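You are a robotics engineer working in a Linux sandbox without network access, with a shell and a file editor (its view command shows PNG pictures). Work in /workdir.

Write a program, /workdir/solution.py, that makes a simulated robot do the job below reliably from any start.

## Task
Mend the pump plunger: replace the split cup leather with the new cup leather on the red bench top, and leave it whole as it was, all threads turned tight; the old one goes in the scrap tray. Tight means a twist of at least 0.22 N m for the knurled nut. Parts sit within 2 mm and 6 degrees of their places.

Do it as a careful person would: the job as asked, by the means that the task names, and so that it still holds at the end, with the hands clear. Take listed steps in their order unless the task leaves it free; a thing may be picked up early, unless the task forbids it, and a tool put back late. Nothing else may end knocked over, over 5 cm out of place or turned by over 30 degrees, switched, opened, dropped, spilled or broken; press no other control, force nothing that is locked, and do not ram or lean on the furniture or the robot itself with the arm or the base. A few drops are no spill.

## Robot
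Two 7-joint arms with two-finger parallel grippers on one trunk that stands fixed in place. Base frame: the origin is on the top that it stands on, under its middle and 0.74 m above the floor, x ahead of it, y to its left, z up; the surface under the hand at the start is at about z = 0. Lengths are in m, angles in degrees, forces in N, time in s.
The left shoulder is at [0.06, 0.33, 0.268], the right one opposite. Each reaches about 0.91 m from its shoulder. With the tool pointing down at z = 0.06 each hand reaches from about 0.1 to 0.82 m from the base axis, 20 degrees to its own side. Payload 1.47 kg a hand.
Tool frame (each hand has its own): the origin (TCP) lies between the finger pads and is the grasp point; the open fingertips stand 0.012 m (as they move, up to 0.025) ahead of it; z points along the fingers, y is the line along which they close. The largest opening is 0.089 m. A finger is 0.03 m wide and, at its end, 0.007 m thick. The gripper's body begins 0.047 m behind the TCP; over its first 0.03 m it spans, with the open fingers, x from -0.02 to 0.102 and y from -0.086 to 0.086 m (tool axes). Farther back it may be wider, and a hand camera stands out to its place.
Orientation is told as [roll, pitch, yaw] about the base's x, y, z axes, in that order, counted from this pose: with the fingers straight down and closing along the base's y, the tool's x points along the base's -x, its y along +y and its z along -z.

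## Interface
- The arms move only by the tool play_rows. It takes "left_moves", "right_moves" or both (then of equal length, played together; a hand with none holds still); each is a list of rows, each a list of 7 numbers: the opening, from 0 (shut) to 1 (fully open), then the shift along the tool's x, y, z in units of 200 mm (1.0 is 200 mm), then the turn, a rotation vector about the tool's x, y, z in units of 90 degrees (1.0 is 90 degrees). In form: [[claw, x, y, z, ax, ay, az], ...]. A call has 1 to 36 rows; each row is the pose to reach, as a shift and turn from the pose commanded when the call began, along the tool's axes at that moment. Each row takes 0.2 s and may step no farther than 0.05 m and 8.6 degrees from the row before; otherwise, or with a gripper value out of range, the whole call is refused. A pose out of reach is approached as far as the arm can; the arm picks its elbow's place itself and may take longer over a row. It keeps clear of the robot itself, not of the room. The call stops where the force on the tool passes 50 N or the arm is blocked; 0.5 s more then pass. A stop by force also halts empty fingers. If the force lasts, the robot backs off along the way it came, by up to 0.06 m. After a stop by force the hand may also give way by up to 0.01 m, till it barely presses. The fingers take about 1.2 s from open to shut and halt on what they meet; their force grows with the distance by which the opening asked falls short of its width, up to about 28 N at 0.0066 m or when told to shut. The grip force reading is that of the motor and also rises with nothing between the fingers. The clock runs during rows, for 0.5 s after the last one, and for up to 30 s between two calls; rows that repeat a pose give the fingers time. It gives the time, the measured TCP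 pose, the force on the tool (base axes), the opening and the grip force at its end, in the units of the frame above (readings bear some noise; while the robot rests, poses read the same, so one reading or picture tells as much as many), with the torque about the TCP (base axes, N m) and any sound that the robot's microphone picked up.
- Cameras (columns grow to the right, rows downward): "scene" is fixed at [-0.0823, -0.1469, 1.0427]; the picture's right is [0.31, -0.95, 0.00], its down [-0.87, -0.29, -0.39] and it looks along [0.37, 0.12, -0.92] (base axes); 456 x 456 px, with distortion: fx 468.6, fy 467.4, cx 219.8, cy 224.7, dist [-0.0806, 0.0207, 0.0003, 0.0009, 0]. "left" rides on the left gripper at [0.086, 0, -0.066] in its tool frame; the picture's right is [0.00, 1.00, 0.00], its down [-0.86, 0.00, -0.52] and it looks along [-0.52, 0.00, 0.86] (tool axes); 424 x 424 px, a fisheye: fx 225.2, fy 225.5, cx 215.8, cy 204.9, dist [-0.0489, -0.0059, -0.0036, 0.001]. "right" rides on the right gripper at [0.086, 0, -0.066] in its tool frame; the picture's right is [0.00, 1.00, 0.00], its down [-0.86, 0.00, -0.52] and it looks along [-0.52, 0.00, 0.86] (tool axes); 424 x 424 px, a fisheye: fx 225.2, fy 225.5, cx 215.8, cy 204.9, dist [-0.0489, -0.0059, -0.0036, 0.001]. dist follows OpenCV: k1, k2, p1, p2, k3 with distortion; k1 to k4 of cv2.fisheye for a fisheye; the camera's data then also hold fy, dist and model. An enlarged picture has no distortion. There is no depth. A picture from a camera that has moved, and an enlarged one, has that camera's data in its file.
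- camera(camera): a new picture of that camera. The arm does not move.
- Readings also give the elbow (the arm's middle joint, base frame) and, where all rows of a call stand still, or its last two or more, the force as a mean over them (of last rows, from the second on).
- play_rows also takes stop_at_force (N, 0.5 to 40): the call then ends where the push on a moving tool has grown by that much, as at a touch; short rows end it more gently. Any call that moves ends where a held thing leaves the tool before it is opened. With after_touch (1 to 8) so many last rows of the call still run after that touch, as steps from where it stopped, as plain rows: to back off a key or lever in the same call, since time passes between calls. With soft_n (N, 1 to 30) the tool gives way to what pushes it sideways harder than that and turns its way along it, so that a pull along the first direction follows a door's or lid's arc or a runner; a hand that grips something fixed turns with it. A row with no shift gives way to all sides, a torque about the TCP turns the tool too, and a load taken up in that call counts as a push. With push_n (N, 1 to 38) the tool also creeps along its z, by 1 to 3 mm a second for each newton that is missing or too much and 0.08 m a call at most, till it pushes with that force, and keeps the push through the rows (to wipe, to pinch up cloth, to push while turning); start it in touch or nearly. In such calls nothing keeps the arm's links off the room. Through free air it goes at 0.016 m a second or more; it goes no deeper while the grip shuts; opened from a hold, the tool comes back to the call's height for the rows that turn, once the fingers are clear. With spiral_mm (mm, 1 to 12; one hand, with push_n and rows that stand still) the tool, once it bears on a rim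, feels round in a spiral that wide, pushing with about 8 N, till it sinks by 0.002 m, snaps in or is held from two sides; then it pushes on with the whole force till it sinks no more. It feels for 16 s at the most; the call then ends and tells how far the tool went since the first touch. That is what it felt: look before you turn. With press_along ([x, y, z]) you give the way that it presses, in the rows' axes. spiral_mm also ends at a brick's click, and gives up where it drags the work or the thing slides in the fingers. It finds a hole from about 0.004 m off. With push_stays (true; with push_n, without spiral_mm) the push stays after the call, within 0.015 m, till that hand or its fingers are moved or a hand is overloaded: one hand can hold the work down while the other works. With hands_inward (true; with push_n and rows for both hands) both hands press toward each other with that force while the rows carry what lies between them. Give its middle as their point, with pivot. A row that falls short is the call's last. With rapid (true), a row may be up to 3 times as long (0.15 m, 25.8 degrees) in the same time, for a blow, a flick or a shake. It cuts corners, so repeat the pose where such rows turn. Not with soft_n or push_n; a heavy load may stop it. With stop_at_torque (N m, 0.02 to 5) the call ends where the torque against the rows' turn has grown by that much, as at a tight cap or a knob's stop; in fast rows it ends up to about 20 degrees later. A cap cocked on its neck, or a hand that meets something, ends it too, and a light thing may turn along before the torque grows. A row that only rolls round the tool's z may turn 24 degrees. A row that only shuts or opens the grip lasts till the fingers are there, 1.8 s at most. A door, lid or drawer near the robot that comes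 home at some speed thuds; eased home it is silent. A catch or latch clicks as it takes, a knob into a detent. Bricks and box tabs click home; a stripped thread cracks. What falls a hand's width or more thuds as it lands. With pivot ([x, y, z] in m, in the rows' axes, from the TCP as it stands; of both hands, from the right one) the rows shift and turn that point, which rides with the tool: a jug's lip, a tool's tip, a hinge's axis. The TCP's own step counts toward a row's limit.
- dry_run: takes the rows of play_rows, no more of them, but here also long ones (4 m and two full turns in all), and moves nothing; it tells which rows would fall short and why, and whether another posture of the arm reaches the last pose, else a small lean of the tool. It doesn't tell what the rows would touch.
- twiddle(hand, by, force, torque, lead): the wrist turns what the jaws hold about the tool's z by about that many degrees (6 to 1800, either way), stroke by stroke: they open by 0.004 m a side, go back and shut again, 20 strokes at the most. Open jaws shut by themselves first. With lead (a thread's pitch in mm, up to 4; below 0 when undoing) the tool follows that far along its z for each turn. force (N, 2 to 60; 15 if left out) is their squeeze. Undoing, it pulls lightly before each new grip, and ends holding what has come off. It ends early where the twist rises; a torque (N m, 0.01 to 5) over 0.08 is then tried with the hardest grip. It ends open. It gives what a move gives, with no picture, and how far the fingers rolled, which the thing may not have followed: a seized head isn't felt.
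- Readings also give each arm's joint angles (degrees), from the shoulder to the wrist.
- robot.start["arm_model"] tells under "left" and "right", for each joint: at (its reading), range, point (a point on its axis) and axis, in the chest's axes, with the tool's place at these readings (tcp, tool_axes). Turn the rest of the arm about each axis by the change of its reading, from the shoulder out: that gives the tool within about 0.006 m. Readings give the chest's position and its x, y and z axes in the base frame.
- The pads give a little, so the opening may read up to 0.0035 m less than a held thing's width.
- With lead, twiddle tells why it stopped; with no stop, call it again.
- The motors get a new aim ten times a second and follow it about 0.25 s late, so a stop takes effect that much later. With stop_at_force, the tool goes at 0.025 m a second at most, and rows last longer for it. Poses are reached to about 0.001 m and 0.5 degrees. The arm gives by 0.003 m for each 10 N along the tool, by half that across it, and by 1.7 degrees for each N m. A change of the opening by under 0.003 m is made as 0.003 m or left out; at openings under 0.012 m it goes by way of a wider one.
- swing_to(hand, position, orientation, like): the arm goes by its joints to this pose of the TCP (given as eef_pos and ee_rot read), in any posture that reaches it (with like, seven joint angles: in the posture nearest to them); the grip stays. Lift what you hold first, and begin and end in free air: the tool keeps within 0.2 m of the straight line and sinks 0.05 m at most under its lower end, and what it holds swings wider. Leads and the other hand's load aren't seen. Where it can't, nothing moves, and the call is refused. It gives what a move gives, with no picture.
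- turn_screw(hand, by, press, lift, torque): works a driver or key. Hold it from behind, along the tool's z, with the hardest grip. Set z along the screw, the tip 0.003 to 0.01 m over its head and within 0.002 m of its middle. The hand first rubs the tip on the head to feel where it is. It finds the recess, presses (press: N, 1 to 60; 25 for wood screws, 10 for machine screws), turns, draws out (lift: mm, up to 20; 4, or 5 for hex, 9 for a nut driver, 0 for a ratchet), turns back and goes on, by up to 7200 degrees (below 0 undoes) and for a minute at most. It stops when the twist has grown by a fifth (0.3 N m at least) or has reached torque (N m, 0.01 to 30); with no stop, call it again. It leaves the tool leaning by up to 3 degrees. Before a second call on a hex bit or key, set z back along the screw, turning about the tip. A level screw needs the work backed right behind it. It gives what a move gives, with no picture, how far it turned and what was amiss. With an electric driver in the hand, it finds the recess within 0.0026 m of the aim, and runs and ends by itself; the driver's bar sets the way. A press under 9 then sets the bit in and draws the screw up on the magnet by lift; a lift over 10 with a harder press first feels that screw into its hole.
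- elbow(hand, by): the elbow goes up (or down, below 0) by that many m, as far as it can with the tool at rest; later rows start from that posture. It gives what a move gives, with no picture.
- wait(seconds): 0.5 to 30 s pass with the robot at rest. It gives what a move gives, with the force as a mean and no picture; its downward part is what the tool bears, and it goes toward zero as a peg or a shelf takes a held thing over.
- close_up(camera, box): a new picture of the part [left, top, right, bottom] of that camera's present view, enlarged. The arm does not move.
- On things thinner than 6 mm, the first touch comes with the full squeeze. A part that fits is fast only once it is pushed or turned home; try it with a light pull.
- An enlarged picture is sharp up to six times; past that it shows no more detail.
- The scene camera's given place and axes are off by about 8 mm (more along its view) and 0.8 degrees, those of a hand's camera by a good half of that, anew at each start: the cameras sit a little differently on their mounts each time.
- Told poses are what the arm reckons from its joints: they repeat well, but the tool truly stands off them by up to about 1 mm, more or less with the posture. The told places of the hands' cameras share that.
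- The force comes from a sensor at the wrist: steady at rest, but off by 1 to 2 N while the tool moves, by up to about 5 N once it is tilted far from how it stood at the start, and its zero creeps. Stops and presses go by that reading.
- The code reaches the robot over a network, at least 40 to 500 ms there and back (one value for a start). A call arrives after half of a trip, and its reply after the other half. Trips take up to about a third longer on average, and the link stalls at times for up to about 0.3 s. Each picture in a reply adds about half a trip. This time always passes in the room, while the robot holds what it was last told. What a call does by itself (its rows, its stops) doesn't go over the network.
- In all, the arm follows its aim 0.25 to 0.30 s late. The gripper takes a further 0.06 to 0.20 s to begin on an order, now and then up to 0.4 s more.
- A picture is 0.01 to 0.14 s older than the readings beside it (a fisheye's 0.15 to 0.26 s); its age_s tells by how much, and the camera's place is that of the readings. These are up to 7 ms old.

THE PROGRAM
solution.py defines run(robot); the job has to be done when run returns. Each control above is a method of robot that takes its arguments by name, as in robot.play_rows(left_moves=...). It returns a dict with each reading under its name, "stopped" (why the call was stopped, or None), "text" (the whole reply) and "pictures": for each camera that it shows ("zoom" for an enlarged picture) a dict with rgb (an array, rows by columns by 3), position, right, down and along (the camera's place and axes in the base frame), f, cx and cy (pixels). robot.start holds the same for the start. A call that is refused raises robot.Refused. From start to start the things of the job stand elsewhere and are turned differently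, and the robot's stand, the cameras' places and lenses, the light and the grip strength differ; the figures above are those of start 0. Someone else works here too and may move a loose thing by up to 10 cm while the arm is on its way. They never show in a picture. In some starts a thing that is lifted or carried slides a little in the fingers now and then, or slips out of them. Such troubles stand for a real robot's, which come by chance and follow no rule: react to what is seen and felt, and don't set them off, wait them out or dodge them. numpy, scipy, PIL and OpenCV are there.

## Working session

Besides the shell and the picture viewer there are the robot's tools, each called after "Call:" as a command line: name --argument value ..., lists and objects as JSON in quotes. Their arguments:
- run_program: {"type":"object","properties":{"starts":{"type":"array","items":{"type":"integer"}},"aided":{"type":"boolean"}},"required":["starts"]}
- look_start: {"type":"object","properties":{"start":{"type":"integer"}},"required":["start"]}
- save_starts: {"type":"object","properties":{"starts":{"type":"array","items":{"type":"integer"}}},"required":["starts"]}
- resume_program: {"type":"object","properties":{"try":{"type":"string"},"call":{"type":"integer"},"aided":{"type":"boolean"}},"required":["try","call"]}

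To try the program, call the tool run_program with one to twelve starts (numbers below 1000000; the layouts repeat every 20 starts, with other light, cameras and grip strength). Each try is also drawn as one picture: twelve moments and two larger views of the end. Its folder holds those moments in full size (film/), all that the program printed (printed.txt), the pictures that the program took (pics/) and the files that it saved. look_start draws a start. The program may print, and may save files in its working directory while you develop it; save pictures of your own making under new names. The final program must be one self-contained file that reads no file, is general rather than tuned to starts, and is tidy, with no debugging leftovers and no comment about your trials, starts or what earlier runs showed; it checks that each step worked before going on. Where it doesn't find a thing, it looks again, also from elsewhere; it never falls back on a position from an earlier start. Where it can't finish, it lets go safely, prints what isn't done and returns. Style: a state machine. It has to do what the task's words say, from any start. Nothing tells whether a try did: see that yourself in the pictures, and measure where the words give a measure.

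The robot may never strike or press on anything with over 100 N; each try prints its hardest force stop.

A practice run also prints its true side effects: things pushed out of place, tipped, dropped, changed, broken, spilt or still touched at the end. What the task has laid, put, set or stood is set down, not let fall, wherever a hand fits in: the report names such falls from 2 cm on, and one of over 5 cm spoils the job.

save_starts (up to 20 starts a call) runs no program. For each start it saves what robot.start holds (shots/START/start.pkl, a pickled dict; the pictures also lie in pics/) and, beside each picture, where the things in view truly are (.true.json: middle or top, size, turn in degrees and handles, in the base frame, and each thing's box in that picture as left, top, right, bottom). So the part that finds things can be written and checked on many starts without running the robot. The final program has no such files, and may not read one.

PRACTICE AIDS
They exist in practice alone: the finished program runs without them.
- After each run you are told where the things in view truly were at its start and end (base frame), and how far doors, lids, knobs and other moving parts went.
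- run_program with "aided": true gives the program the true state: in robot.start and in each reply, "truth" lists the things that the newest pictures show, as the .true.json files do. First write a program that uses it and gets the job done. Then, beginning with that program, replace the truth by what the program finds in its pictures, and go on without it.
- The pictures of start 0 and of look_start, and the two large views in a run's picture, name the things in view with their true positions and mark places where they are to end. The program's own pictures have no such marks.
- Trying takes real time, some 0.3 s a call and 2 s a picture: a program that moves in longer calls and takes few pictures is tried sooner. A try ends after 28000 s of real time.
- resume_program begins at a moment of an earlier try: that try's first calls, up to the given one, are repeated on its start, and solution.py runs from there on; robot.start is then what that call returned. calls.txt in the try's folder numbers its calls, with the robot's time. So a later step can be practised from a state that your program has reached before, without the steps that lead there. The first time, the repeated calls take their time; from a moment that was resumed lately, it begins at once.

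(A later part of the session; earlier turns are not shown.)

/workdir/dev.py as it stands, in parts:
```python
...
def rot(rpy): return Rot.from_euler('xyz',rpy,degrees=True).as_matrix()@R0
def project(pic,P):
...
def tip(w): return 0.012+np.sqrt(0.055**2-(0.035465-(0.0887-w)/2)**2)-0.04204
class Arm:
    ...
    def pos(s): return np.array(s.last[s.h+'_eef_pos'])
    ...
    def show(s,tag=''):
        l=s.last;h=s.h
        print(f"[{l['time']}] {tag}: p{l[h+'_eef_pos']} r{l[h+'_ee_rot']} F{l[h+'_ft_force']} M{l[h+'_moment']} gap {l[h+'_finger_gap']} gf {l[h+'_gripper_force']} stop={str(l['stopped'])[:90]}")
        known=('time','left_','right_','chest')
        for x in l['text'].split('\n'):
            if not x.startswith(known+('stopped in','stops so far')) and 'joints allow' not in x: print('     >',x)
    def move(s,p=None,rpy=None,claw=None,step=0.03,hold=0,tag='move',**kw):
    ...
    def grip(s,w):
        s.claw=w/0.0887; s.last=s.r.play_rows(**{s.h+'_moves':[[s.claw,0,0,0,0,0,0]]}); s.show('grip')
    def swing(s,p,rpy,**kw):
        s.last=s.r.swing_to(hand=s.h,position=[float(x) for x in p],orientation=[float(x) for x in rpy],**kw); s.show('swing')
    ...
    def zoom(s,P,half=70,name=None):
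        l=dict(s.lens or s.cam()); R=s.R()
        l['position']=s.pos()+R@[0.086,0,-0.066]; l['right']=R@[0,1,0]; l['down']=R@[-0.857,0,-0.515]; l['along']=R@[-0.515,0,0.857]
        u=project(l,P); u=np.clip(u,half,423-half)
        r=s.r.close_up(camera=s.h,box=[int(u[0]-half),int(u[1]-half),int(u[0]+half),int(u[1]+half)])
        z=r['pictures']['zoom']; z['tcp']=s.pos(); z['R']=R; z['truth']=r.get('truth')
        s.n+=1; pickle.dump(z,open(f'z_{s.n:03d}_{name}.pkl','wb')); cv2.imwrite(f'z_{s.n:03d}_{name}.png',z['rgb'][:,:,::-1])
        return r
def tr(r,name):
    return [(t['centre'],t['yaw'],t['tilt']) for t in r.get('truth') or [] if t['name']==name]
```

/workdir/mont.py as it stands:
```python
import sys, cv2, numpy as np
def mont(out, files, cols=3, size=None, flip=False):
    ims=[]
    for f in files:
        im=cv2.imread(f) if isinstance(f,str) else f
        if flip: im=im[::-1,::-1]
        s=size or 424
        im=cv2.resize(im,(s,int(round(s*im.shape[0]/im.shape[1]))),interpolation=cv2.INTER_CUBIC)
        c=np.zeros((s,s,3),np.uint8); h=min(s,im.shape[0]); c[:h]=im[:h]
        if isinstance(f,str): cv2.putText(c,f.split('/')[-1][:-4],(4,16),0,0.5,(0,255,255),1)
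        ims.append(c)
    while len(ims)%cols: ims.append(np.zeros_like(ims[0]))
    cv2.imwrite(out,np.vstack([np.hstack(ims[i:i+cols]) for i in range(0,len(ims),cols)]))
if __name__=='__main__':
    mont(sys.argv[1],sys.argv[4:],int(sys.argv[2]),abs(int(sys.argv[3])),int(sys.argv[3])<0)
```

View /workdir/tmp/a.png

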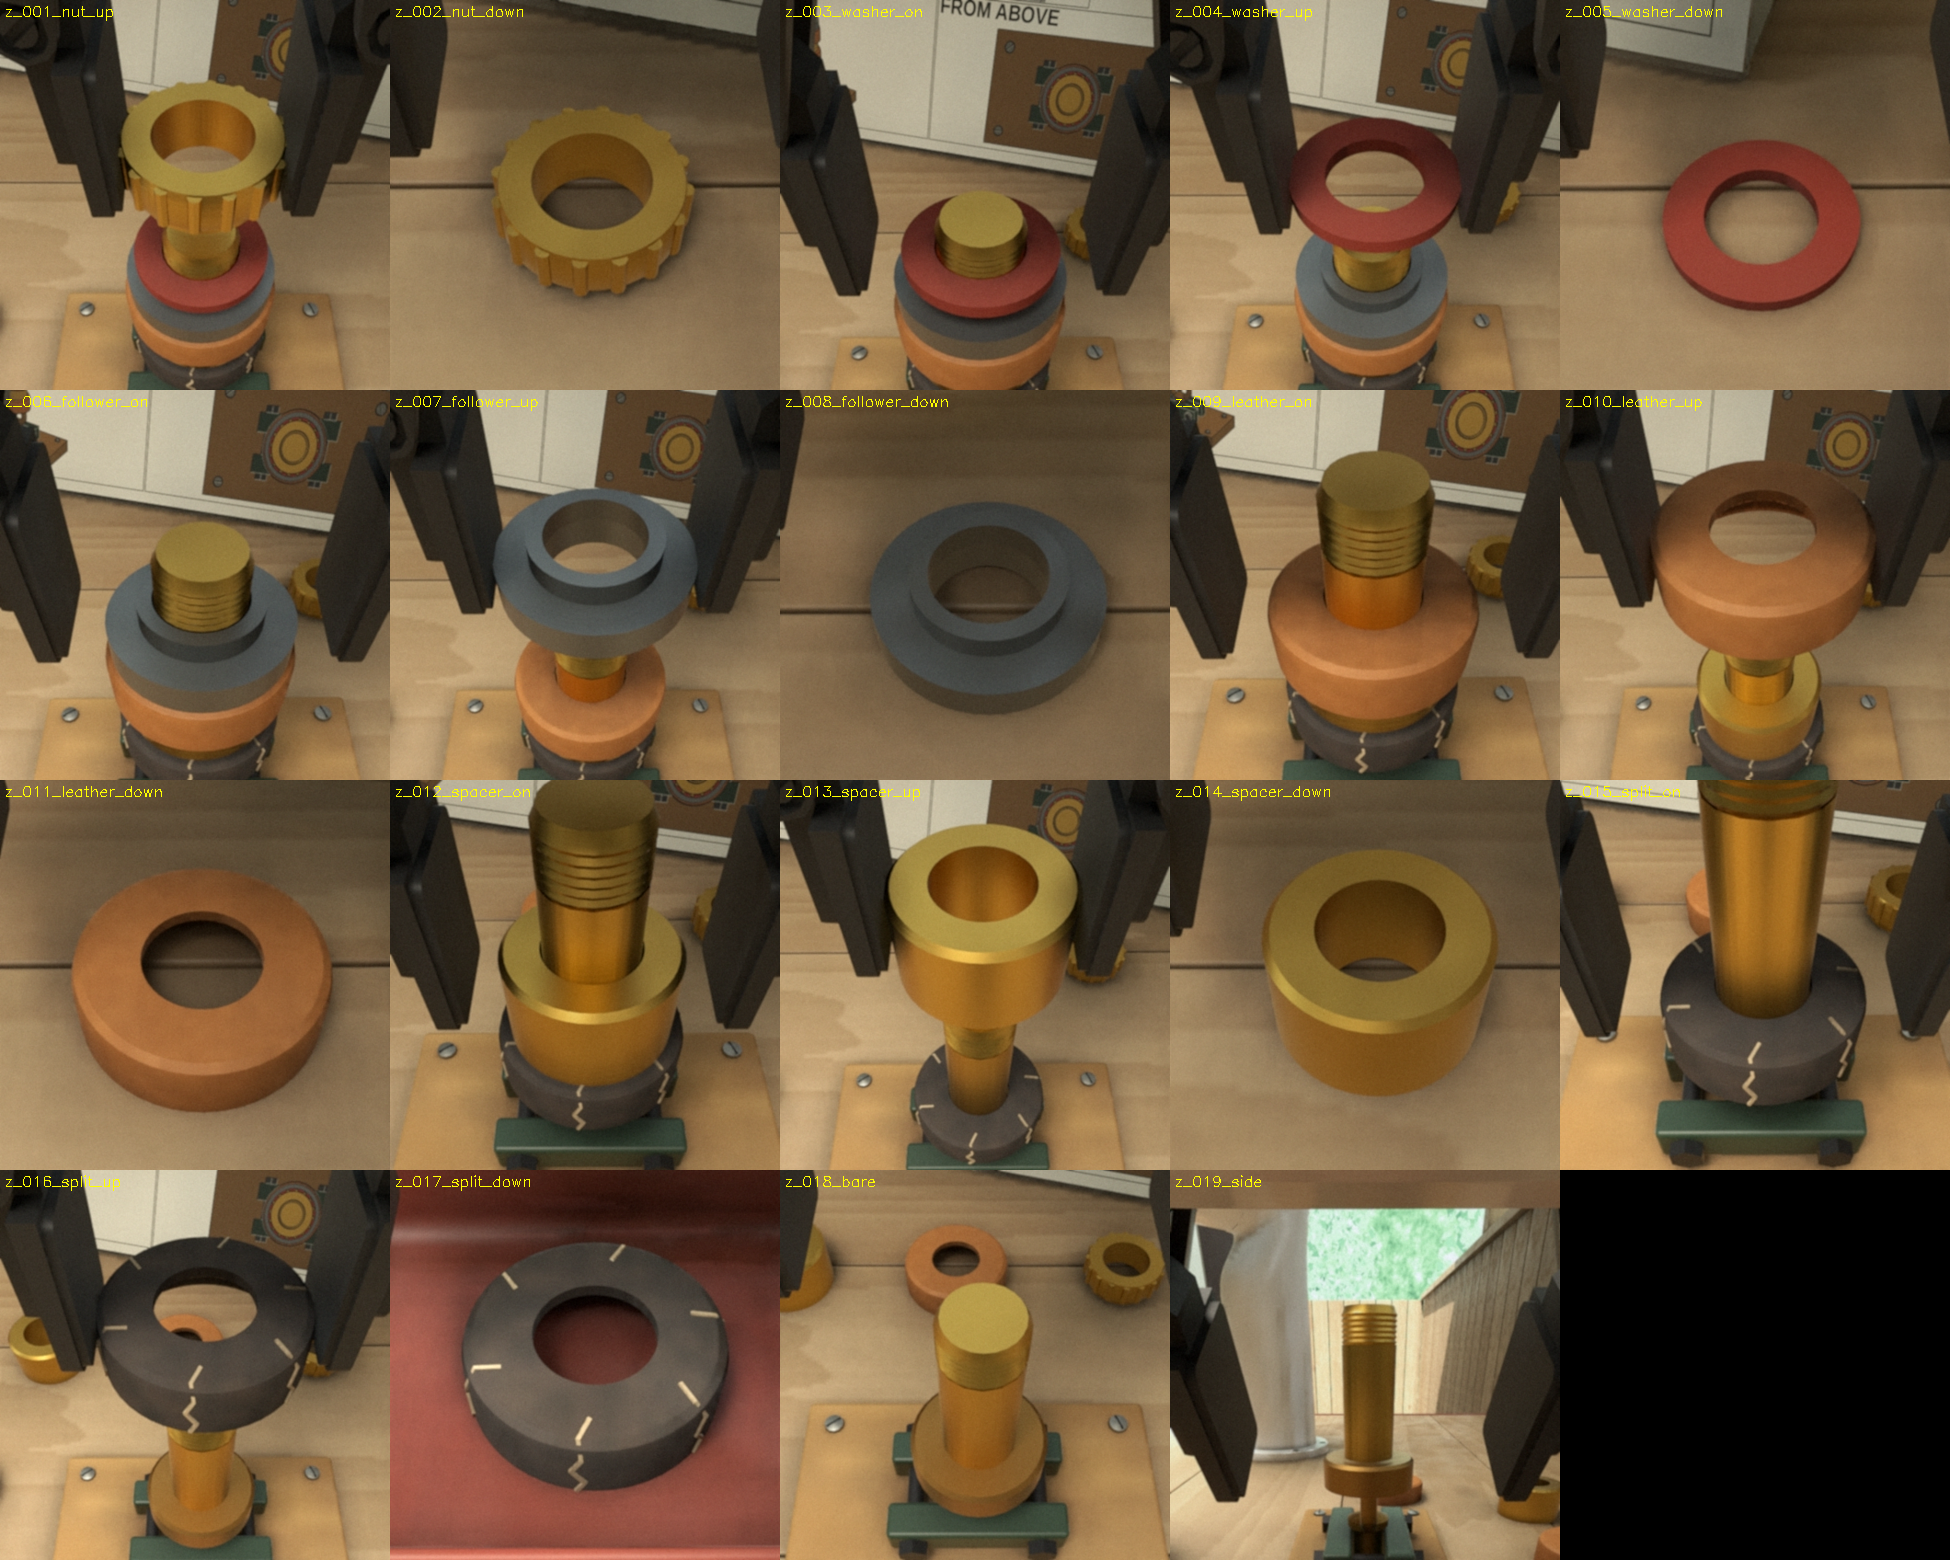

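```bash
cd /workdir; cat > ortho0.py <<'EOF'
import pickle, json, numpy as np, cv2
from dev import project
from mont import mont
def ortho(pic,z=0,x=(-0.3,0.95),y=(-0.8,0.8),res=0.003):
    X,Y=np.meshgrid(np.arange(x[1],x[0],-res),np.arange(y[1],y[0],-res),indexing='ij')
    P=np.stack([X,Y,np.full_like(X,z)],-1); u=project(pic,P).astype(np.float32)
    d=P-pic['position']; c=(d@pic['along'])/np.linalg.norm(d,axis=-1)
    im=cv2.remap(pic['rgb'],u[...,0],u[...,1],cv2.INTER_LINEAR); im[c<(0.4 if pic['model']=='fisheye' else 0.75)]=0
    return im
ims=[]
for s in (0,2,4,9,12,18):
    d=pickle.load(open(f'shots/{s}/start.pkl','rb'))
    for c in ('left','right'):
        im=ortho(d['pictures'][c])[:,:,::-1].copy()
        for g in np.arange(-0.2,0.95,0.2): cv2.line(im,(0,int((0.95-g)/0.003)),(12,int((0.95-g)/0.003)),(0,255,0),1); cv2.putText(im,f'{g:.1f}',(14,int((0.95-g)/0.003)),0,0.4,(0,255,0))
        for p in ((0,0),(0.06,0.33),(0.06,-0.33)): cv2.circle(im,(int((0.8-p[1])/0.003),int((0.95-p[0])/0.003)),20,(255,255,0),1)
        cv2.putText(im,f'{s} {c}',(200,15),0,0.5,(0,255,255))
        ims.append(im)
cv2.imwrite('tmp/a.png',np.vstack([np.hstack(ims[i:i+4]) for i in (0,4,8)]))
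EOF
python3 ortho0.py
```

```text
(no output)
```

View /workdir/tmp/a.png

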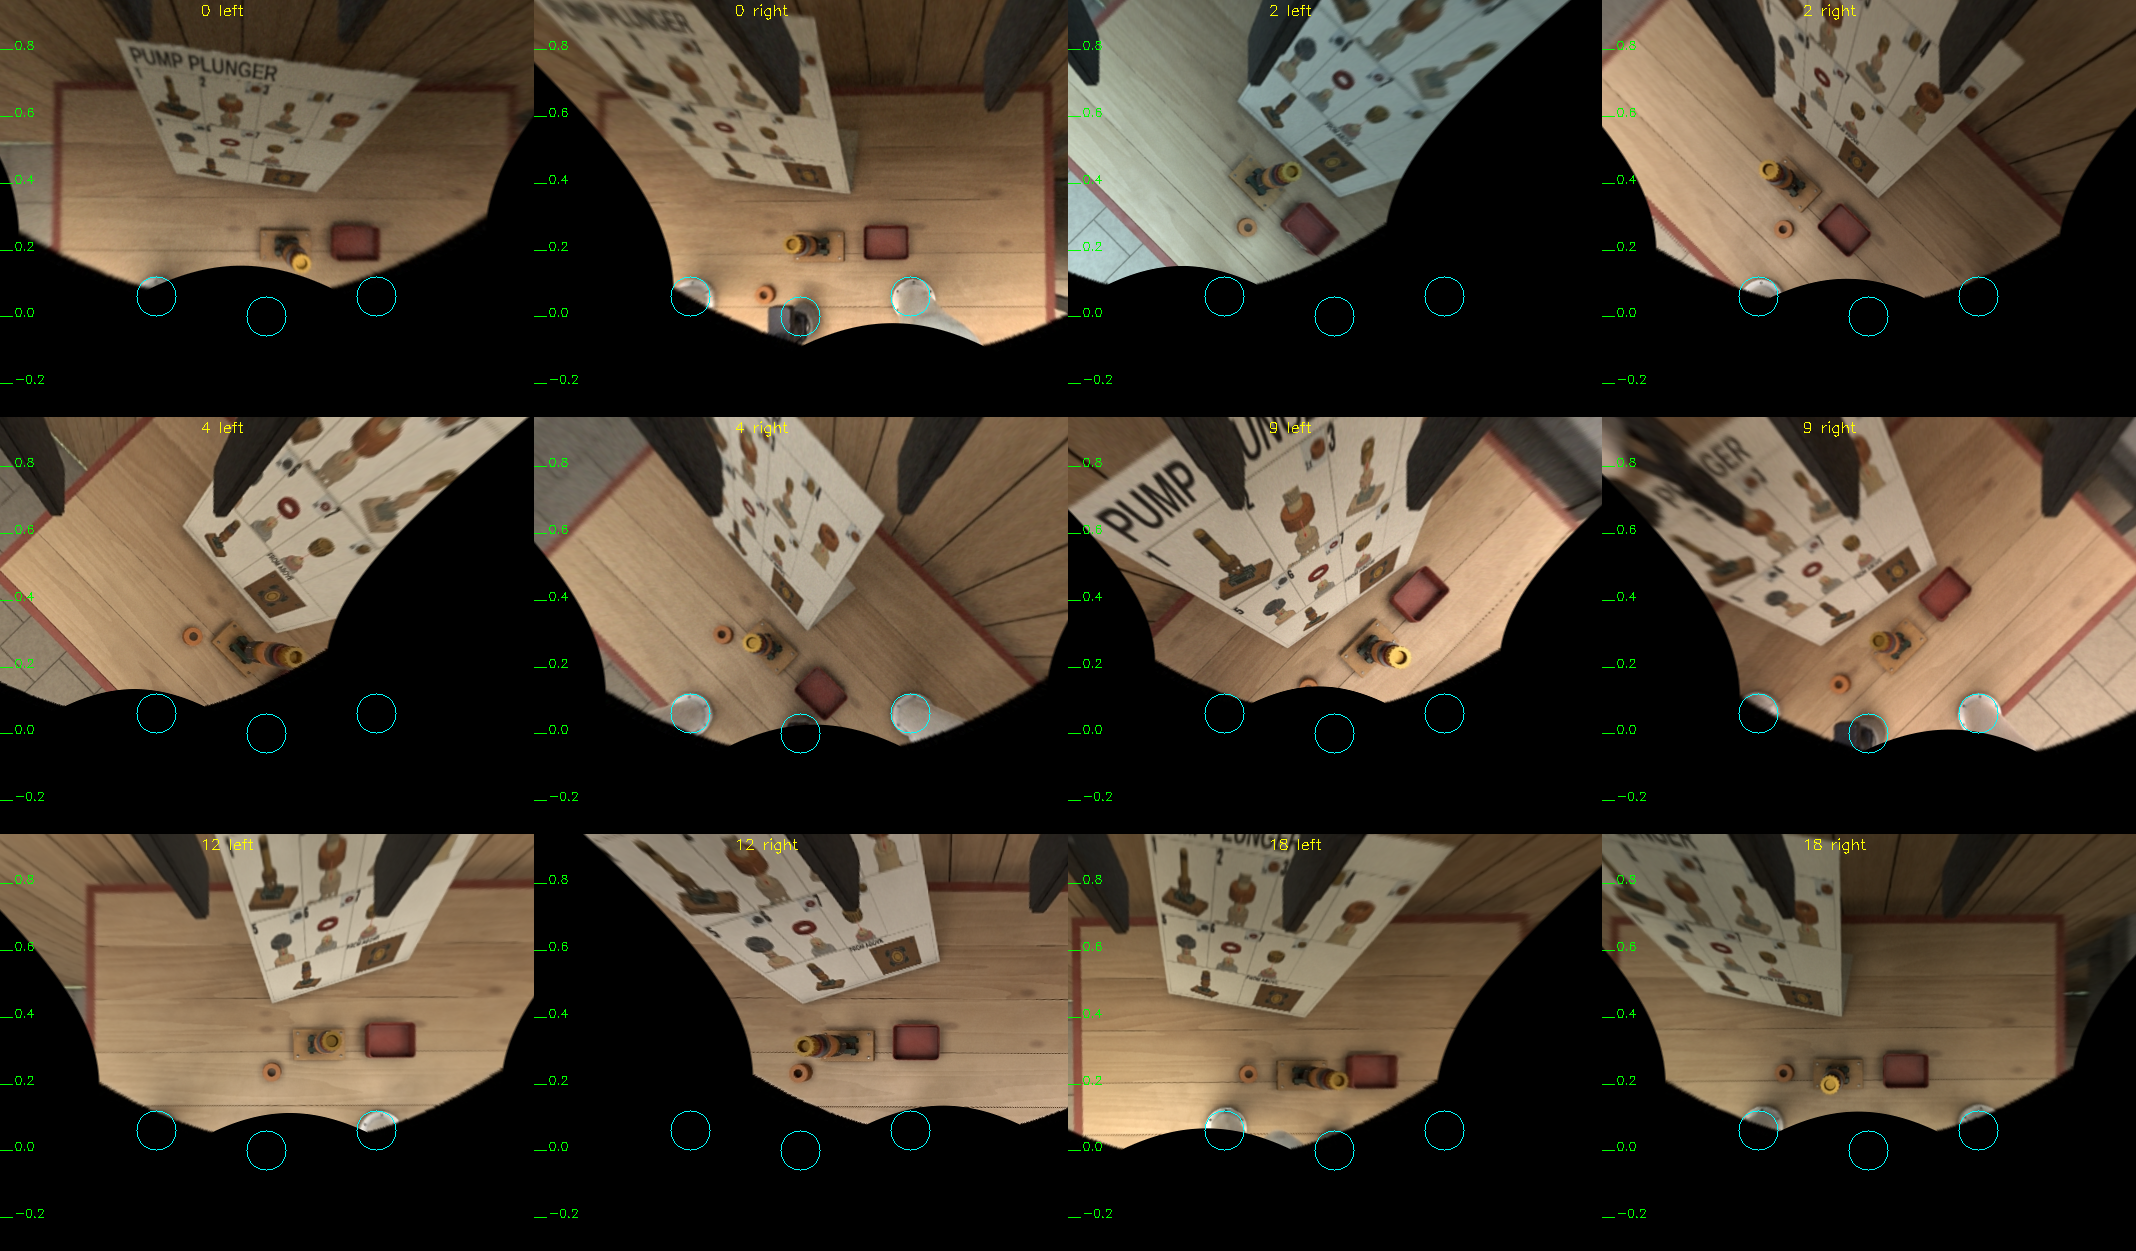

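```bash
cd /workdir; python3 -c "
import pickle
for s in range(20):
    d=pickle.load(open(f'shots/{s}/start.pkl','rb'))
    print(s,d['left_joint angles'],d['right_joint angles'],d['left_ee_rot'],d['right_ee_rot'])
"
cat > solution.py <<'EOF'
import sys; sys.path.insert(0,'/workdir')
from dev import *
def run(robot):
    A=Arm(robot,'right'); L=Arm(robot,'left')
    L.swing([0.22,0.3,0.42],[0,0,0]); print(L.last['left_joint angles'],L.last['left_elbow'])
    A.swing([0.22,-0.17,0.42],[0,0,0]); print(A.last['right_joint angles'],A.last['right_elbow'])
    r=robot.dry_run(right_moves=[[1,0,0,1.9,0,0,0]]); print({k:v for k,v in r.items()})
    r=robot.dry_run(right_moves=[[1,0.3,-0.3,1.9,0,0,0],[1,-4,0,1,0,0,0],[1,0,0,0,0,0,-1.5]]); print({k:v for k,v in r.items()})
    P=np.array([0.22,-0.17,0.42]); yaw=0
    rng=np.random.default_rng(0)
    for k in range(24):
        Q=np.array([rng.uniform(.2,.33),rng.uniform(-.25,.0),rng.uniform(.2,.3)]); y2=rng.uniform(-200,0)
        if k%3: Q=P+rng.uniform(-.002,.002,3); y2=yaw
        R=rot([0,0,yaw]); d=R.T@(Q-P); n=int(max(1,np.ceil(np.linalg.norm(d)/0.04),np.ceil(abs(y2-yaw)/8.4)))
        rows=[[1,*(d*i/n/0.2),0,0,-(y2-yaw)*i/n/90] for i in range(1,n+1)]
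        r=robot.play_rows(right_moves=[[float(x) for x in q] for q in rows])
        P,yaw=Q,y2
        e=(np.array(r['right_eef_pos'])-P)*1000; r2=robot.wait(seconds=0.5); e2=(np.array(r2['right_eef_pos'])-P)*1000
        print(k,np.round(e,1),np.round(e2,1),r2['right_ee_rot'][:2],round((r2['right_ee_rot'][2]-yaw+180)%360-180,1),r2['right_joint angles'],round(np.degrees(np.arctan2(P[1]+.33,P[0]-.06))-180-yaw),[x for x in r['text'].split('\n') if 'allow' in x or 'reach' in x])
    print(r.keys())
EOF
```

```text
0 [29.1, 0.9, 3.2, 84.3, -0.1, 94.8, -147.6] [60.1, -49.8, -20.9, 120.4, -16.8, 107.0, -138.8] [0.1, 0.0, 0.1] [-0.3, 0.0, 0.1]
1 [-47.4, -29.5, 21.5, 125.3, 10.5, 82.5, 150.1] [47.9, 9.0, 3.6, 82.4, -0.6, 88.7, -128.4] [0.0, 0.0, 0.0] [0.0, 0.0, -0.1]
2 [-53.6, -21.9, 27.6, 118.1, 9.9, 81.7, 150.8] [46.7, 7.5, 4.4, 87.7, -0.6, 84.9, -128.9] [0.1, 0.0, 0.0] [0.0, 0.0, 0.0]
3 [54.8, -27.4, -19.2, 126.2, -8.9, 80.0, -140.8] [64.0, -35.7, -24.6, 117.0, -14.1, 95.9, -137.9] [0.0, 0.0, 0.0] [0.0, 0.0, 0.0]
4 [-47.0, -32.3, 27.2, 128.8, 14.3, 80.8, 154.2] [40.2, -16.6, 6.5, 106.9, 1.9, 89.5, -133.5] [0.1, -0.1, 0.0] [0.0, 0.0, 0.0]
5 [63.3, -44.8, -23.8, 121.2, -16.8, 100.6, -137.2] [38.3, -11.9, 0.4, 111.6, 0.1, 80.3, -141.3] [0.0, 0.0, 0.0] [0.0, 0.0, 0.0]
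6 [26.7, 2.8, 9.2, 94.7, -0.5, 82.3, -144.0] [72.8, -57.8, -34.3, 121.4, -30.2, 108.6, -137.7] [-0.1, -0.1, 0.1] [0.1, 0.0, 0.0]
7 [40.5, -11.8, -2.8, 98.5, -0.6, 93.3, -142.1] [63.8, -32.8, -24.4, 115.3, -13.0, 95.0, -138.2] [0.0, 0.0, 0.1] [0.0, 0.0, 0.0]
8 [64.7, -39.6, -26.5, 126.3, -16.6, 90.2, -136.3] [41.5, -12.1, -3.3, 102.8, -0.6, 89.3, -141.6] [0.0, -0.1, 0.1] [0.1, 0.1, -0.1]
9 [36.5, -9.0, 3.8, 116.1, 0.6, 72.9, -140.0] [59.8, -45.1, -22.4, 122.9, -15.8, 99.8, -139.0] [0.0, 0.0, 0.0] [-0.1, 0.2, -0.1]
10 [77.3, -38.5, -40.1, 111.3, -24.0, 99.1, -140.2] [45.4, -14.7, -7.1, 114.9, -2.0, 79.7, -141.3] [-0.1, -0.1, -0.1] [-0.1, 0.0, 0.1]
11 [56.9, -40.7, -46.0, 124.0, -27.9, 87.2, -159.7] [23.8, 4.5, 13.2, 89.8, -1.0, 85.8, -142.9] [0.0, 0.0, 0.0] [0.0, 0.0, 0.0]
12 [45.5, 7.3, 5.6, 87.8, -0.7, 84.8, -128.8] [-61.7, -29.0, 34.8, 118.5, 16.1, 86.2, 148.6] [-0.1, -0.1, 0.0] [0.0, 0.0, 0.0]
13 [63.4, -31.0, -23.9, 111.6, -11.7, 96.7, -138.7] [56.3, -19.6, -18.1, 119.6, -6.1, 79.3, -139.7] [-0.6, 0.0, 0.1] [-0.1, 0.1, 0.0]
14 [18.9, 14.4, 21.8, 85.2, -5.4, 81.4, -139.1] [66.3, -52.3, -35.4, 126.7, -27.7, 98.8, -141.8] [0.0, 0.0, 0.1] [-0.1, 0.0, 0.0]
15 [41.6, -15.8, 6.1, 109.4, 1.7, 86.5, -132.7] [-62.7, -19.6, 29.7, 104.3, 9.5, 92.9, 146.1] [0.1, 0.1, -0.1] [0.0, 0.1, 0.0]
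16 [-56.3, -38.8, 35.9, 128.8, 21.7, 84.6, 151.0] [37.5, -0.8, 6.5, 87.2, 0.1, 93.5, -136.0] [0.0, 0.0, 0.1] [0.1, -0.1, 0.0]
17 [24.4, 7.2, 15.2, 92.4, -1.9, 80.6, -140.2] [-71.1, -24.4, 40.4, 106.5, 15.6, 92.4, 147.3] [0.0, 0.0, 0.0] [0.0, -0.1, 0.1]
18 [-49.3, -37.5, 24.3, 119.8, 14.6, 95.1, 151.8] [44.1, 2.8, 3.7, 92.2, -0.2, 85.1, -132.2] [0.0, 0.0, 0.0] [-0.1, 0.0, 0.0]
19 [66.5, -49.2, -34.5, 121.4, -25.6, 101.0, -142.8] [40.3, 0.3, 4.8, 87.9, 0.0, 91.8, -134.9] [-0.4, 0.1, 0.2] [0.0, 0.0, 0.0]
```

Call:
run_program --starts '[3]'

```text
start 3: the program ran to its end; ended at 69 s after 52 calls; force stops 0; side effects: none; picture: runs/008_start3/film.png
truly, at the start (base frame, m): cup leather middle [0.193, 0.142, 0.008], turned -172.0 degrees; brass spacer middle [0.17, 0.0, 0.085], turned -90.0 degrees; cup leather middle [0.17, 0.0, 0.094], turned -90.0 degrees; iron follower middle [0.17, 0.0, 0.109], turned -90.0 degrees; fibre washer middle [0.17, 0.0, 0.119], turned -90.0 degrees; knurled nut middle [0.17, 0.0, 0.129], turned -90.0 degrees; split cup leather middle [0.17, 0.0, 0.064], turned -90.0 degrees; plunger scrap top [0.18, -0.2, 0.004], turned -90.0 degrees; plunger leaflet middle [0.49, 0.012, 0.133], turned -105.0 degrees; scrap tray middle [0.18, -0.2, 0.014], turned -90.0 degrees
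truly, at the end (base frame, m): cup leather middle [0.193, 0.142, 0.008], turned -172.0 degrees; brass spacer middle [0.17, 0.0, 0.085], turned -90.0 degrees; cup leather middle [0.17, 0.0, 0.094], turned -90.0 degrees; iron follower middle [0.17, 0.0, 0.109], turned -90.0 degrees; fibre washer middle [0.17, 0.0, 0.119], turned -90.0 degrees; knurled nut middle [0.17, 0.0, 0.129], turned -90.0 degrees; split cup leather middle [0.17, 0.0, 0.064], turned -90.0 degrees; plunger scrap top [0.18, -0.2, 0.004], turned -90.0 degrees; scrap tray middle [0.18, -0.2, 0.014], turned -90.0 degrees; plunger leaflet middle [0.49, 0.012, 0.133], turned -105.0 degrees
the tool's z of: [310.0, -160.0]"]
12 [-0.3  0.9  0.6] [-0.2 -0.1 -0.1] [-0.2, 0.1] 0.2 [30.6, -21.3, 24.4, 132.5, 9.6, 67.2, -15.3] -7 ["right joints allow a turn about the tool's z of: [220.0, -170.0]"]
13 [-0.1 -0.2  0.2] [-0.2 -0.2  0.2] [-0.2, 0.1] 0.2 [30.6, -21.2, 24.4, 132.5, 9.5, 67.2, -15.4] -7 ["right joints allow a turn about the tool's z of: [220.0, -170.0]"]
14 [ 0.1  0.  -0. ] [-0.   0.1 -0.1] [-0.2, 0.1] 0.2 [30.4, -21.2, 24.2, 132.3, 9.4, 67.3, -15.7] -7 ["right joints allow a turn about the tool's z of: [220.0, -170.0]"]
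15 [-0.1 -0.2  0.3] [ 0.2 -0.5 -0.4] [-0.1, 0.1] -0.0 [37.7, -8.9, 12.8, 131.0, 2.4, 57.9, -103.7] -102 ["right joints allow a turn about the tool's z of: [280.0, -70.0]"]
16 [-0.1  0.3 -0.2] [-0.2  0.2 -0.3] [-0.1, 0.1] -0.0 [37.7, -8.5, 12.8, 130.6, 2.3, 57.9, -103.5] -102 ["right joints allow a turn about the tool's z of: [280.0, -70.0]"]
17 [-0.2  0.9 -0.1] [-0.3  0.8 -0.2] [-0.1, 0.1] -0.0 [37.7, -8.6, 12.8, 130.3, 2.3, 58.2, -103.6] -102 ["right joints allow a turn about the tool's z of: [280.0, -70.0]"]
18 [-0.5  0.3 -0.4] [-0.2  0.3 -0.4] [-0.2, 0.1] 0.2 [16.9, -44.1, 34.0, 141.7, 23.6, 77.9, 51.7] 75 ["right joints allow a turn about the tool's z of: [160.0, -320.0]"]
19 [ 0.1 -0.1 -0.8] [ 0.   0.  -0.9] [-0.2, 0.1] 0.2 [16.7, -44.2, 33.7, 141.7, 23.3, 78.0, 51.4] 75 ["right joints allow a turn about the tool's z of: [160.0, -320.0]"]
20 [-0.2 -0.4  0.2] [-0.3 -0.4  0.1] [-0.2, 0.1] 0.2 [16.8, -44.3, 33.5, 141.9, 23.3, 78.1, 51.3] 75 ["right joints allow a turn about the tool's z of: [160.0, -320.0]"]
21 [ 0.3 -0.3 -0.2] [-0.2  0.  -0.6] [0.0, 0.0] -0.1 [19.6, -36.2, 7.6, 151.3, 4.9, 64.7, -14.0] -10 ["right joints allow a turn about the tool's z of: [230.0, -240.0]"]
22 [-0.3  0.2  0.3] [-0.2  0.2  0.2] [0.0, 0.0] -0.1 [19.6, -36.5, 7.6, 151.2, 5.0, 65.2, -13.9] -10 ["right joints allow a turn about the tool's z of: [230.0, -240.0]"]
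23 [-0.3  0.3 -0.2] [-0.4  0.2 -0.3] [0.0, 0.0] -0.1 [19.7, -36.2, 7.7, 151.3, 5.0, 64.7, -13.8] -9 ["right joints allow a turn about the tool's z of: [230.0, -240.0]"]
dict_keys(['stopped', 'text', 'time', 'left_eef_pos', 'left_ee_rot', 'left_ft_force', 'left_moment', 'left_finger_gap', 'left_gripper_force', 'left_joint angles', 'left_elbow', 'right_eef_pos', 'right_ee_rot', 'right_ft_force', 'right_moment', 'right_finger_gap', 'right_gripper_force', 'right_joint angles', 'right_elbow', "right joints allow a turn about the tool's z of", 'chest position', 'chest axes', 'pictures'])
```

```bash
cd /workdir; head -20 runs/008_start3/printed.txt | cut -c1-900 | sed 's/right joints allow.*//'
```

```text
[1.5] swing: p[0.2198, 0.2997, 0.4198] r[-0.3, -0.1, 0.1] F[-0.2, 0.1, -0.4] M[-0.02, -0.02, 0.0] gap 0.0887 gf 0.1 stop=None
[58.0, -60.8, -15.5, 124.4, -14.7, 114.5, -135.9] [-0.0501, 0.5338, 0.455]
[2.7] swing: p[0.2195, -0.1703, 0.4196] r[0.1, -0.4, -0.1] F[0.2, 0.2, 0.2] M[-0.03, 0.03, 0.0] gap 0.0887 gf 0.0 stop=None
[66.4, -45.9, -10.3, 121.3, -7.8, 103.6, -122.6] [-0.001, -0.493, 0.5091]
{'stopped': None, 'text': 'every row is in reach', 'every row is in reach': '', 'pictures': {}}
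{'stopped': None, 'text': 'right hand would fall short: row 1, 2, 3 (row 1: joint 2, 4 at its end (1 is at the shoulder); short by 0.045 m and 0.0 degrees; another posture of the arm reaches the last pose)', 'right hand would fall short': 'row 1, 2, 3 (row 1: joint 2, 4 at its end (1 is at the shoulder); short by 0.045 m and 0.0 degrees; another posture of the arm reaches the last pose)', 'pictures': {}}
0 [ 0.5 -0.1  0. ] [ 0.3 -0.1  0.1] [0.2, 0.1] -0.0 [6.7, -44.5, 23.6, 154.9, 17.4, 68.1, 34.1] 50 ["
1 [0.  0.2 0. ] [0.1 0.1 0. ] [0.2, 0.0] -0.0 [6.8, -44.3, 23.8, 154.6, 17.5, 68.2, 34.3] 50 ["
2 [ 0.3 -0.1 -0.3] [ 0.3 -0.2 -0.3] [0.2, 0.0] -0.0 [6.9, -44.4, 24.0, 154.6, 17.6, 68.3, 34.5] 51 ["
3 [-0.4 -0.4  0.1] [-0.2 -0.3  0.3] [0.2, 0.1] -0.4 [17.6, -47.8, 24.9, 156.4, 19.2, 69.6, 23.5] 41 ["
4 [-0.1 -0.2  0. ] [ 0.  -0.1  0. ] [0.2, 0.0] 0.1 [17.5, -46.9, 25.0, 155.9, 19.0, 69.4, 23.2] 41 ["
5 [ 0.1 -0.3 -0.4] [ 0.1 -0.3 -0.3] [0.2, 0.0] 0.1 [17.4, -46.7, 25.0, 155.9, 19.0, 69.1, 23.1] 41 ["
6 [-0.2  0.2 -0.4] [-0.1 -0.2 -0.5] [0.2, 0.1] -0.3 [25.3, -25.2, 25.6, 128.0, 10.8, 75.1, -5.3] 5 ["
7 [ 0.5 -0.4 -0.5] [ 0.5 -0.4 -0.5] [0.2, 0.1] -0.3 [25.3, -25.0, 25.8, 128.0, 10.8, 74.9, -5.1] 5 ["
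8 [-0.5  0.5  0.3] [-0.5  0.4  0.3] [0.2, 0.1] -0.3 [25.4, -24.8, 26.1, 128.0, 10.9, 74.7, -4.7] 5 ["
9 [-0.3 -0.3 -0.1] [-0.1  0.   0.2] [0.1, 0.1] 0.1 [42.7, -55.4, -7.4, 155.5, -6.1, 79.6, -99.8] -107 ["
10 [ 0.2 -0.1 -0.3] [ 0.3 -0.1 -0.2] [0.1, 0.1] 0.1 [42.7, -55.6, -7.3, 155.8, -6.0, 79.5, -99.7] -106 ["
11 [0.1 0.7 0.4] [0.1 0.6 0.2] [0.1, 0.1] 0.1 [42.9, -55.8, -7.0, 155.6, -5.8, 80.0, -99.4] -106 ["
12 [-0.3  0.9  0.6] [-0.2 -0.1 -0.1] [-0.2, 0.1] 0.2 [30.6, -21.3, 24.4, 132.5, 9.6, 67.2, -15.3] -7 ["
13 [-0.1 -0.2  0.2] [-0.2 -0.2  0.2] [-0.2, 0.1] 0.2 [30.6, -21.2, 24.4, 132.5, 9.5, 67.2, -15.4] -7 ["
```

```bash
cd /workdir; tail -4 runs/007_start3/calls.txt; cat >> dev.py <<'EOF'
class Arm2(Arm):
    """tracks the commanded pose"""
    def sync(s): s.P=s.pos(); s.yaw=s.last[s.h+'_ee_rot'][2]
    def swing(s,p,rpy,**kw):
        super().swing(p,rpy,**kw); s.P=np.array(p,float); s.yaw=rpy[2]; s.Rc=rot(rpy)
    def go(s,p=None,yaw=None,step=0.03,hold=0,tag='go',quiet=False,astep=8.4,**kw):
        p=s.P if p is None else np.array(p,float); yaw=s.yaw if yaw is None else yaw
        Ra=s.Rc; Rb=rot([0,0,yaw]); d=Ra.T@(p-s.P)
        n=int(max(1,np.ceil(np.linalg.norm(d)/step),np.ceil(abs(yaw-s.yaw)/astep)))
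        rows=[[s.claw,*(d*i/n/0.2),*(Rot.from_matrix(Ra.T@rot([0,0,s.yaw+(yaw-s.yaw)*i/n])).as_rotvec(degrees=True)/90)] for i in range(1,n+1)]
        rows+=[rows[-1]]*hold
        s.last=s.r.play_rows(**{s.h+'_moves':[[float(x) for x in r] for r in rows]},**kw)
        if not quiet: s.show(tag)
        st=s.last['stopped']
        if st and 'measured one' in st: s.P=s.pos(); s.Rc=s.R(); s.yaw+=(s.last[s.h+'_ee_rot'][2]-s.yaw+180)%360-180
        elif st:
            v=p-s.P
            if abs(yaw-s.yaw)>1: t=(((s.last[s.h+'_ee_rot'][2]-s.yaw)*np.sign(yaw-s.yaw)+5)%360-5)/abs(yaw-s.yaw)
            else: t=(s.pos()-s.P)@v/(v@v)
            s.P=s.P+t*v; s.yaw+=t*(yaw-s.yaw); s.Rc=rot([0,0,s.yaw])
        else: s.P=p; s.yaw=yaw; s.Rc=Rb
        return s.last
EOF
cat > solution.py <<'EOF'
import sys; sys.path.insert(0,'/workdir')
from dev import *
def run(robot):
    c=np.array([0.17,0.0])
    A=Arm2(robot,'right'); A.truth=lambda r:None
    A.move([0.17,-0.1,0.2],[0,0,90])
    A.swing([0.17,-0.05,0.25],[0,0,0])
    A.grip(0.0); A.go([*c,0.165]); A.go([*c,0.14],stop_at_force=3,step=0.001,tag='rodtop'); A.go([*c,0.17]); 
    A.grip(0.07); A.go([*c,0.095]); A.go([*c,0.07],stop_at_force=3,step=0.001,tag='palm'); A.go([*c,0.2])
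    A.go([0.24,-0.05,0.2]);A.go([0.24,-0.05,0.03]); A.go([0.24,-0.05,0.01],stop_at_force=3,step=0.001,tag='bench %.4f'%tip(0.07)); A.go([0.24,-0.05,0.2])
    parts=[('cup leather',0.054,0.002,0.0565,(0.193,0.142),(0.002,0)),('brass spacer',0.045,0.004,0.072,(0.299,0.10),(0,0.002)),('cup leather',0.054,0.002,0.0865,(0.30,0.01),(0.001,0.001)),('iron follower',0.050,0.0015,0.1025,(0.309,-0.26),(-0.0015,0)),('fibre washer',0.043,0.0007,0.1175,(0.299,-0.17),(0,0.0015)),('knurled nut',0.040,0.003,0.129,(0.299,-0.079),(0,0))]
    for name,w,ztip,zfoot,spot,off in parts:
        print('=====',name)
        z=ztip+tip(w)
        A.go([*spot,0.2],quiet=True); A.grip(w+0.016); A.go([*spot,z+0.01],quiet=True); A.go([*spot,z],stop_at_force=5); A.grip(0)
        A.go([*spot,z+0.15],quiet=True); A.go([*(c+off),z+0.15],quiet=True); A.go([*(c+off),z+0.135],hold=2); print(tr(A.last,name))
        goal=max(z+zfoot-0.003,0.086)
        r=A.go([*(c+off),goal],stop_at_force=6,step=0.003); print('expected',z+zfoot,tr(A.last,name))
        if A.pos()[2]>max(z+zfoot,0.086)+0.004:
            A.go(A.P+[0,0,0.003]); A.go([*c,A.P[2]]); r=A.go([*c,goal],stop_at_force=6,step=0.003); print('expected',z+zfoot,tr(A.last,name))
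            if A.pos()[2]>max(z+zfoot,0.086)+0.004: A.zoom([*c,0.13]); return
        if name=='knurled nut': break
        A.grip(w+0.016); A.go([*c,0.2]); print(tr(A.last,name))
    A.zoom([*c,0.13])
    for k in range(8):
        A.go(A.P-[0,0,0.002*30/360],A.yaw-30,hold=2); print(tr(A.last,name))
    A.go(A.P+[0,0,0.005],stop_at_force=5); print(tr(A.last,name))
EOF
```

```text
126 312.6 s close_up
127 315.8 s play_rows
128 319.1 s swing_to
129 319.2 s close_up
```

Call:
resume_program --try "007_start3" --call 129 --aided true

```text
start 3: the program ran to its end; ended at 366 s after 28 calls; force stops 0; side effects: plunger new is still touched; picture: runs/009_start3/film.png
truly, at the start (base frame, m): cup leather middle [0.193, 0.142, 0.008], turned -172.0 degrees; brass spacer middle [0.17, 0.0, 0.085], turned -90.0 degrees; cup leather middle [0.17, 0.0, 0.094], turned -90.0 degrees; iron follower middle [0.17, 0.0, 0.109], turned -90.0 degrees; fibre washer middle [0.17, 0.0, 0.119], turned -90.0 degrees; knurled nut middle [0.17, 0.0, 0.129], turned -90.0 degrees; split cup leather middle [0.17, 0.0, 0.064], turned -90.0 degrees; plunger scrap top [0.18, -0.2, 0.004], turned -90.0 degrees; plunger leaflet middle [0.49, 0.012, 0.133], turned -105.0 degrees; scrap tray middle [0.18, -0.2, 0.014], turned -90.0 degrees
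truly, at the end (base frame, m): cup leather middle [0.171, 0.0, 0.123], turned -171.0 degrees; brass spacer middle [0.299, 0.1, 0.013], turned -90.0 degrees; cup leather middle [0.3, 0.01, 0.008], turned -90.0 degrees; iron follower middle [0.309, -0.26, 0.008], turned -90.0 degrees; fibre washer middle [0.299, -0.169, 0.002], turned -90.0 degrees; knurled nut middle [0.299, -0.079, 0.008], turned -52.0 degrees; split cup leather middle [0.18, -0.2, 0.012], turned -90.0 degrees; plunger scrap top [0.18, -0.2, 0.004], turned -90.0 degrees; scrap tray middle [0.18, -0.2, 0.014], turned -90.0 degrees; plunger leaflet middle [0.49, 0.012, 0.133], turned -105.0 degrees
1] gap 0.0704 gf 0.0 stop=None
[333.9] go: p[0.1701, 0.0002, 0.095] r[0.0, -0.2, 0.1] F[0.2, -0.2, -0.1] M[0.03, 0.03, 0.01] gap 0.0704 gf 0.1 stop=None
[337.2] palm: p[0.1699, -0.0004, 0.0834] r[0.1, -0.2, 0.1] F[0.0, -0.7, 0.3] M[0.08, 0.02, 0.01] gap 0.0704 gf 0.0 stop=stopped in row 13 (right hand): the force on the tool changed by as much as was asked; the
[338.7] go: p[0.1699, -0.0001, 0.2001] r[0.2, -0.3, 0.1] F[0.3, -0.6, -0.1] M[0.1, 0.06, 0.0] gap 0.0704 gf 0.0 stop=None
[340.0] go: p[0.2397, -0.0504, 0.2001] r[0.1, -0.1, 0.1] F[0.0, -0.3, -0.1] M[0.04, 0.0, 0.01] gap 0.0704 gf 0.1 stop=None
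[341.9] go: p[0.2399, -0.0502, 0.0301] r[0.0, -0.2, 0.1] F[0.1, -0.3, 0.0] M[0.04, 0.02, 0.01] gap 0.0704 gf 0.1 stop=None
[345.5] bench 0.0184: p[0.2401, -0.0496, 0.0187] r[0.0, -0.2, 0.1] F[-0.2, -0.2, 0.6] M[0.03, 0.0, 0.01] gap 0.0704 gf 0.0 stop=stopped in row 15 (right hand): the force on the tool changed by as much as was asked; the
[347.6] go: p[0.24, -0.0506, 0.2] r[0.1, -0.3, 0.1] F[0.2, -0.1, -0.2] M[0.02, 0.04, 0.01] gap 0.0704 gf 0.0 stop=None
===== cup leather
[350.6] grip: p[0.1927, 0.1418, 0.2001] r[0.1, -0.2, 0.1] F[0.0, -0.4, 0.0] M[0.05, 0.01, 0.0] gap 0.0704 gf 0.0 stop=None
[353.6] go: p[0.1925, 0.142, 0.0236] r[0.0, -0.2, 0.1] F[0.1, -0.3, 0.0] M[0.05, 0.02, 0.02] gap 0.0704 gf 0.0 stop=None
[355.7] grip: p[0.1925, 0.1421, 0.0239] r[0.1, -0.2, 0.1] F[0.1, -0.4, 0.2] M[0.06, 0.02, 0.02] gap 0.0533 gf 27.2 stop=None
[360.4] go: p[0.1722, -0.0003, 0.159] r[0.0, 0.0, 0.0] F[-0.1, -0.3, -0.1] M[0.04, 0.0, 0.01] gap 0.0533 gf 27.5 stop=None
[([0.173, 0.0, 0.143], -172.0, 0), ([0.3, 0.01, 0.008], -90.0, 0)]
[362.8] go: p[0.1717, 0.0001, 0.1407] r[0.0, -0.1, 0.0] F[0.0, -0.3, -0.3] M[0.05, 0.0, 0.01] gap 0.0533 gf 27.3 stop=stopped in row 9 (right hand): the force on the tool changed by as much as was asked; the 
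expected 0.0803911734413926 [([0.173, 0.0, 0.125], -171.0, 6), ([0.3, 0.01, 0.008], -90.0, 0)]
[363.7] go: p[0.1714, 0.0002, 0.144] r[0.0, 0.0, 0.0] F[0.1, -0.4, -0.2] M[0.05, 0.03, 0.01] gap 0.0533 gf 26.7 stop=None
[364.6] go: p[0.1706, 0.0003, 0.1436] r[0.0, -0.1, 0.0] F[0.2, -0.3, -0.3] M[0.05, 0.03, 0.01] gap 0.0533 gf 26.7 stop=None
[366.0] go: p[0.1704, 0.0002, 0.139] r[0.0, 0.0, 0.0] F[-0.6, -0.6, 0.1] M[0.04, 0.03, 0.01] gap 0.0533 gf 26.2 stop=stopped in row 4 (right hand): the force on the tool changed by as much as was asked; the 
expected 0.0803911734413926 [([0.171, 0.0, 0.123], -171.0, 7), ([0.3, 0.01, 0.008], -90.0, 0)]
```

```bash
cd /workdir; grep -E "rodtop" runs/009_start3/printed.txt | cut -c1-150; cat runs/009_start3/calls.txt | tail -16; python3 -c "
import cv2,numpy as np
a=cv2.imread('runs/009_start3/z_001_None.png')[::-1,::-1]; b=cv2.imread('runs/007_start3/z_019_side.png')[::-1,::-1][130:345,110:325]; c=cv2.imread('runs/007_start3/z_003_washer_on.png')[::-1,::-1][180:395,110:325]
cv2.imwrite('tmp/a.png',np.hstack([cv2.resize(x,(530,530),interpolation=cv2.INTER_CUBIC) for x in (a,b,c)]))"
```

```text
[329.8] rodtop: p[0.17, -0.0004, 0.1547] r[0.0, -0.2, 0.1] F[0.0, -0.4, 0.3] M[0.06, 0.03, 0.01] gap 0.0 gf 22.8 stop=stopped in row 13 (right hand): 
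142 345.5 s play_rows
143 347.6 s play_rows
144 349.7 s play_rows
145 350.6 s play_rows
146 352.5 s play_rows
147 353.6 s play_rows
148 355.7 s play_rows
149 357.4 s play_rows
150 359.1 s play_rows
151 360.4 s play_rows
152 362.8 s play_rows
153 363.7 s play_rows
154 364.6 s play_rows
155 366.0 s play_rows
156 366.1 s camera
157 366.3 s close_up
```

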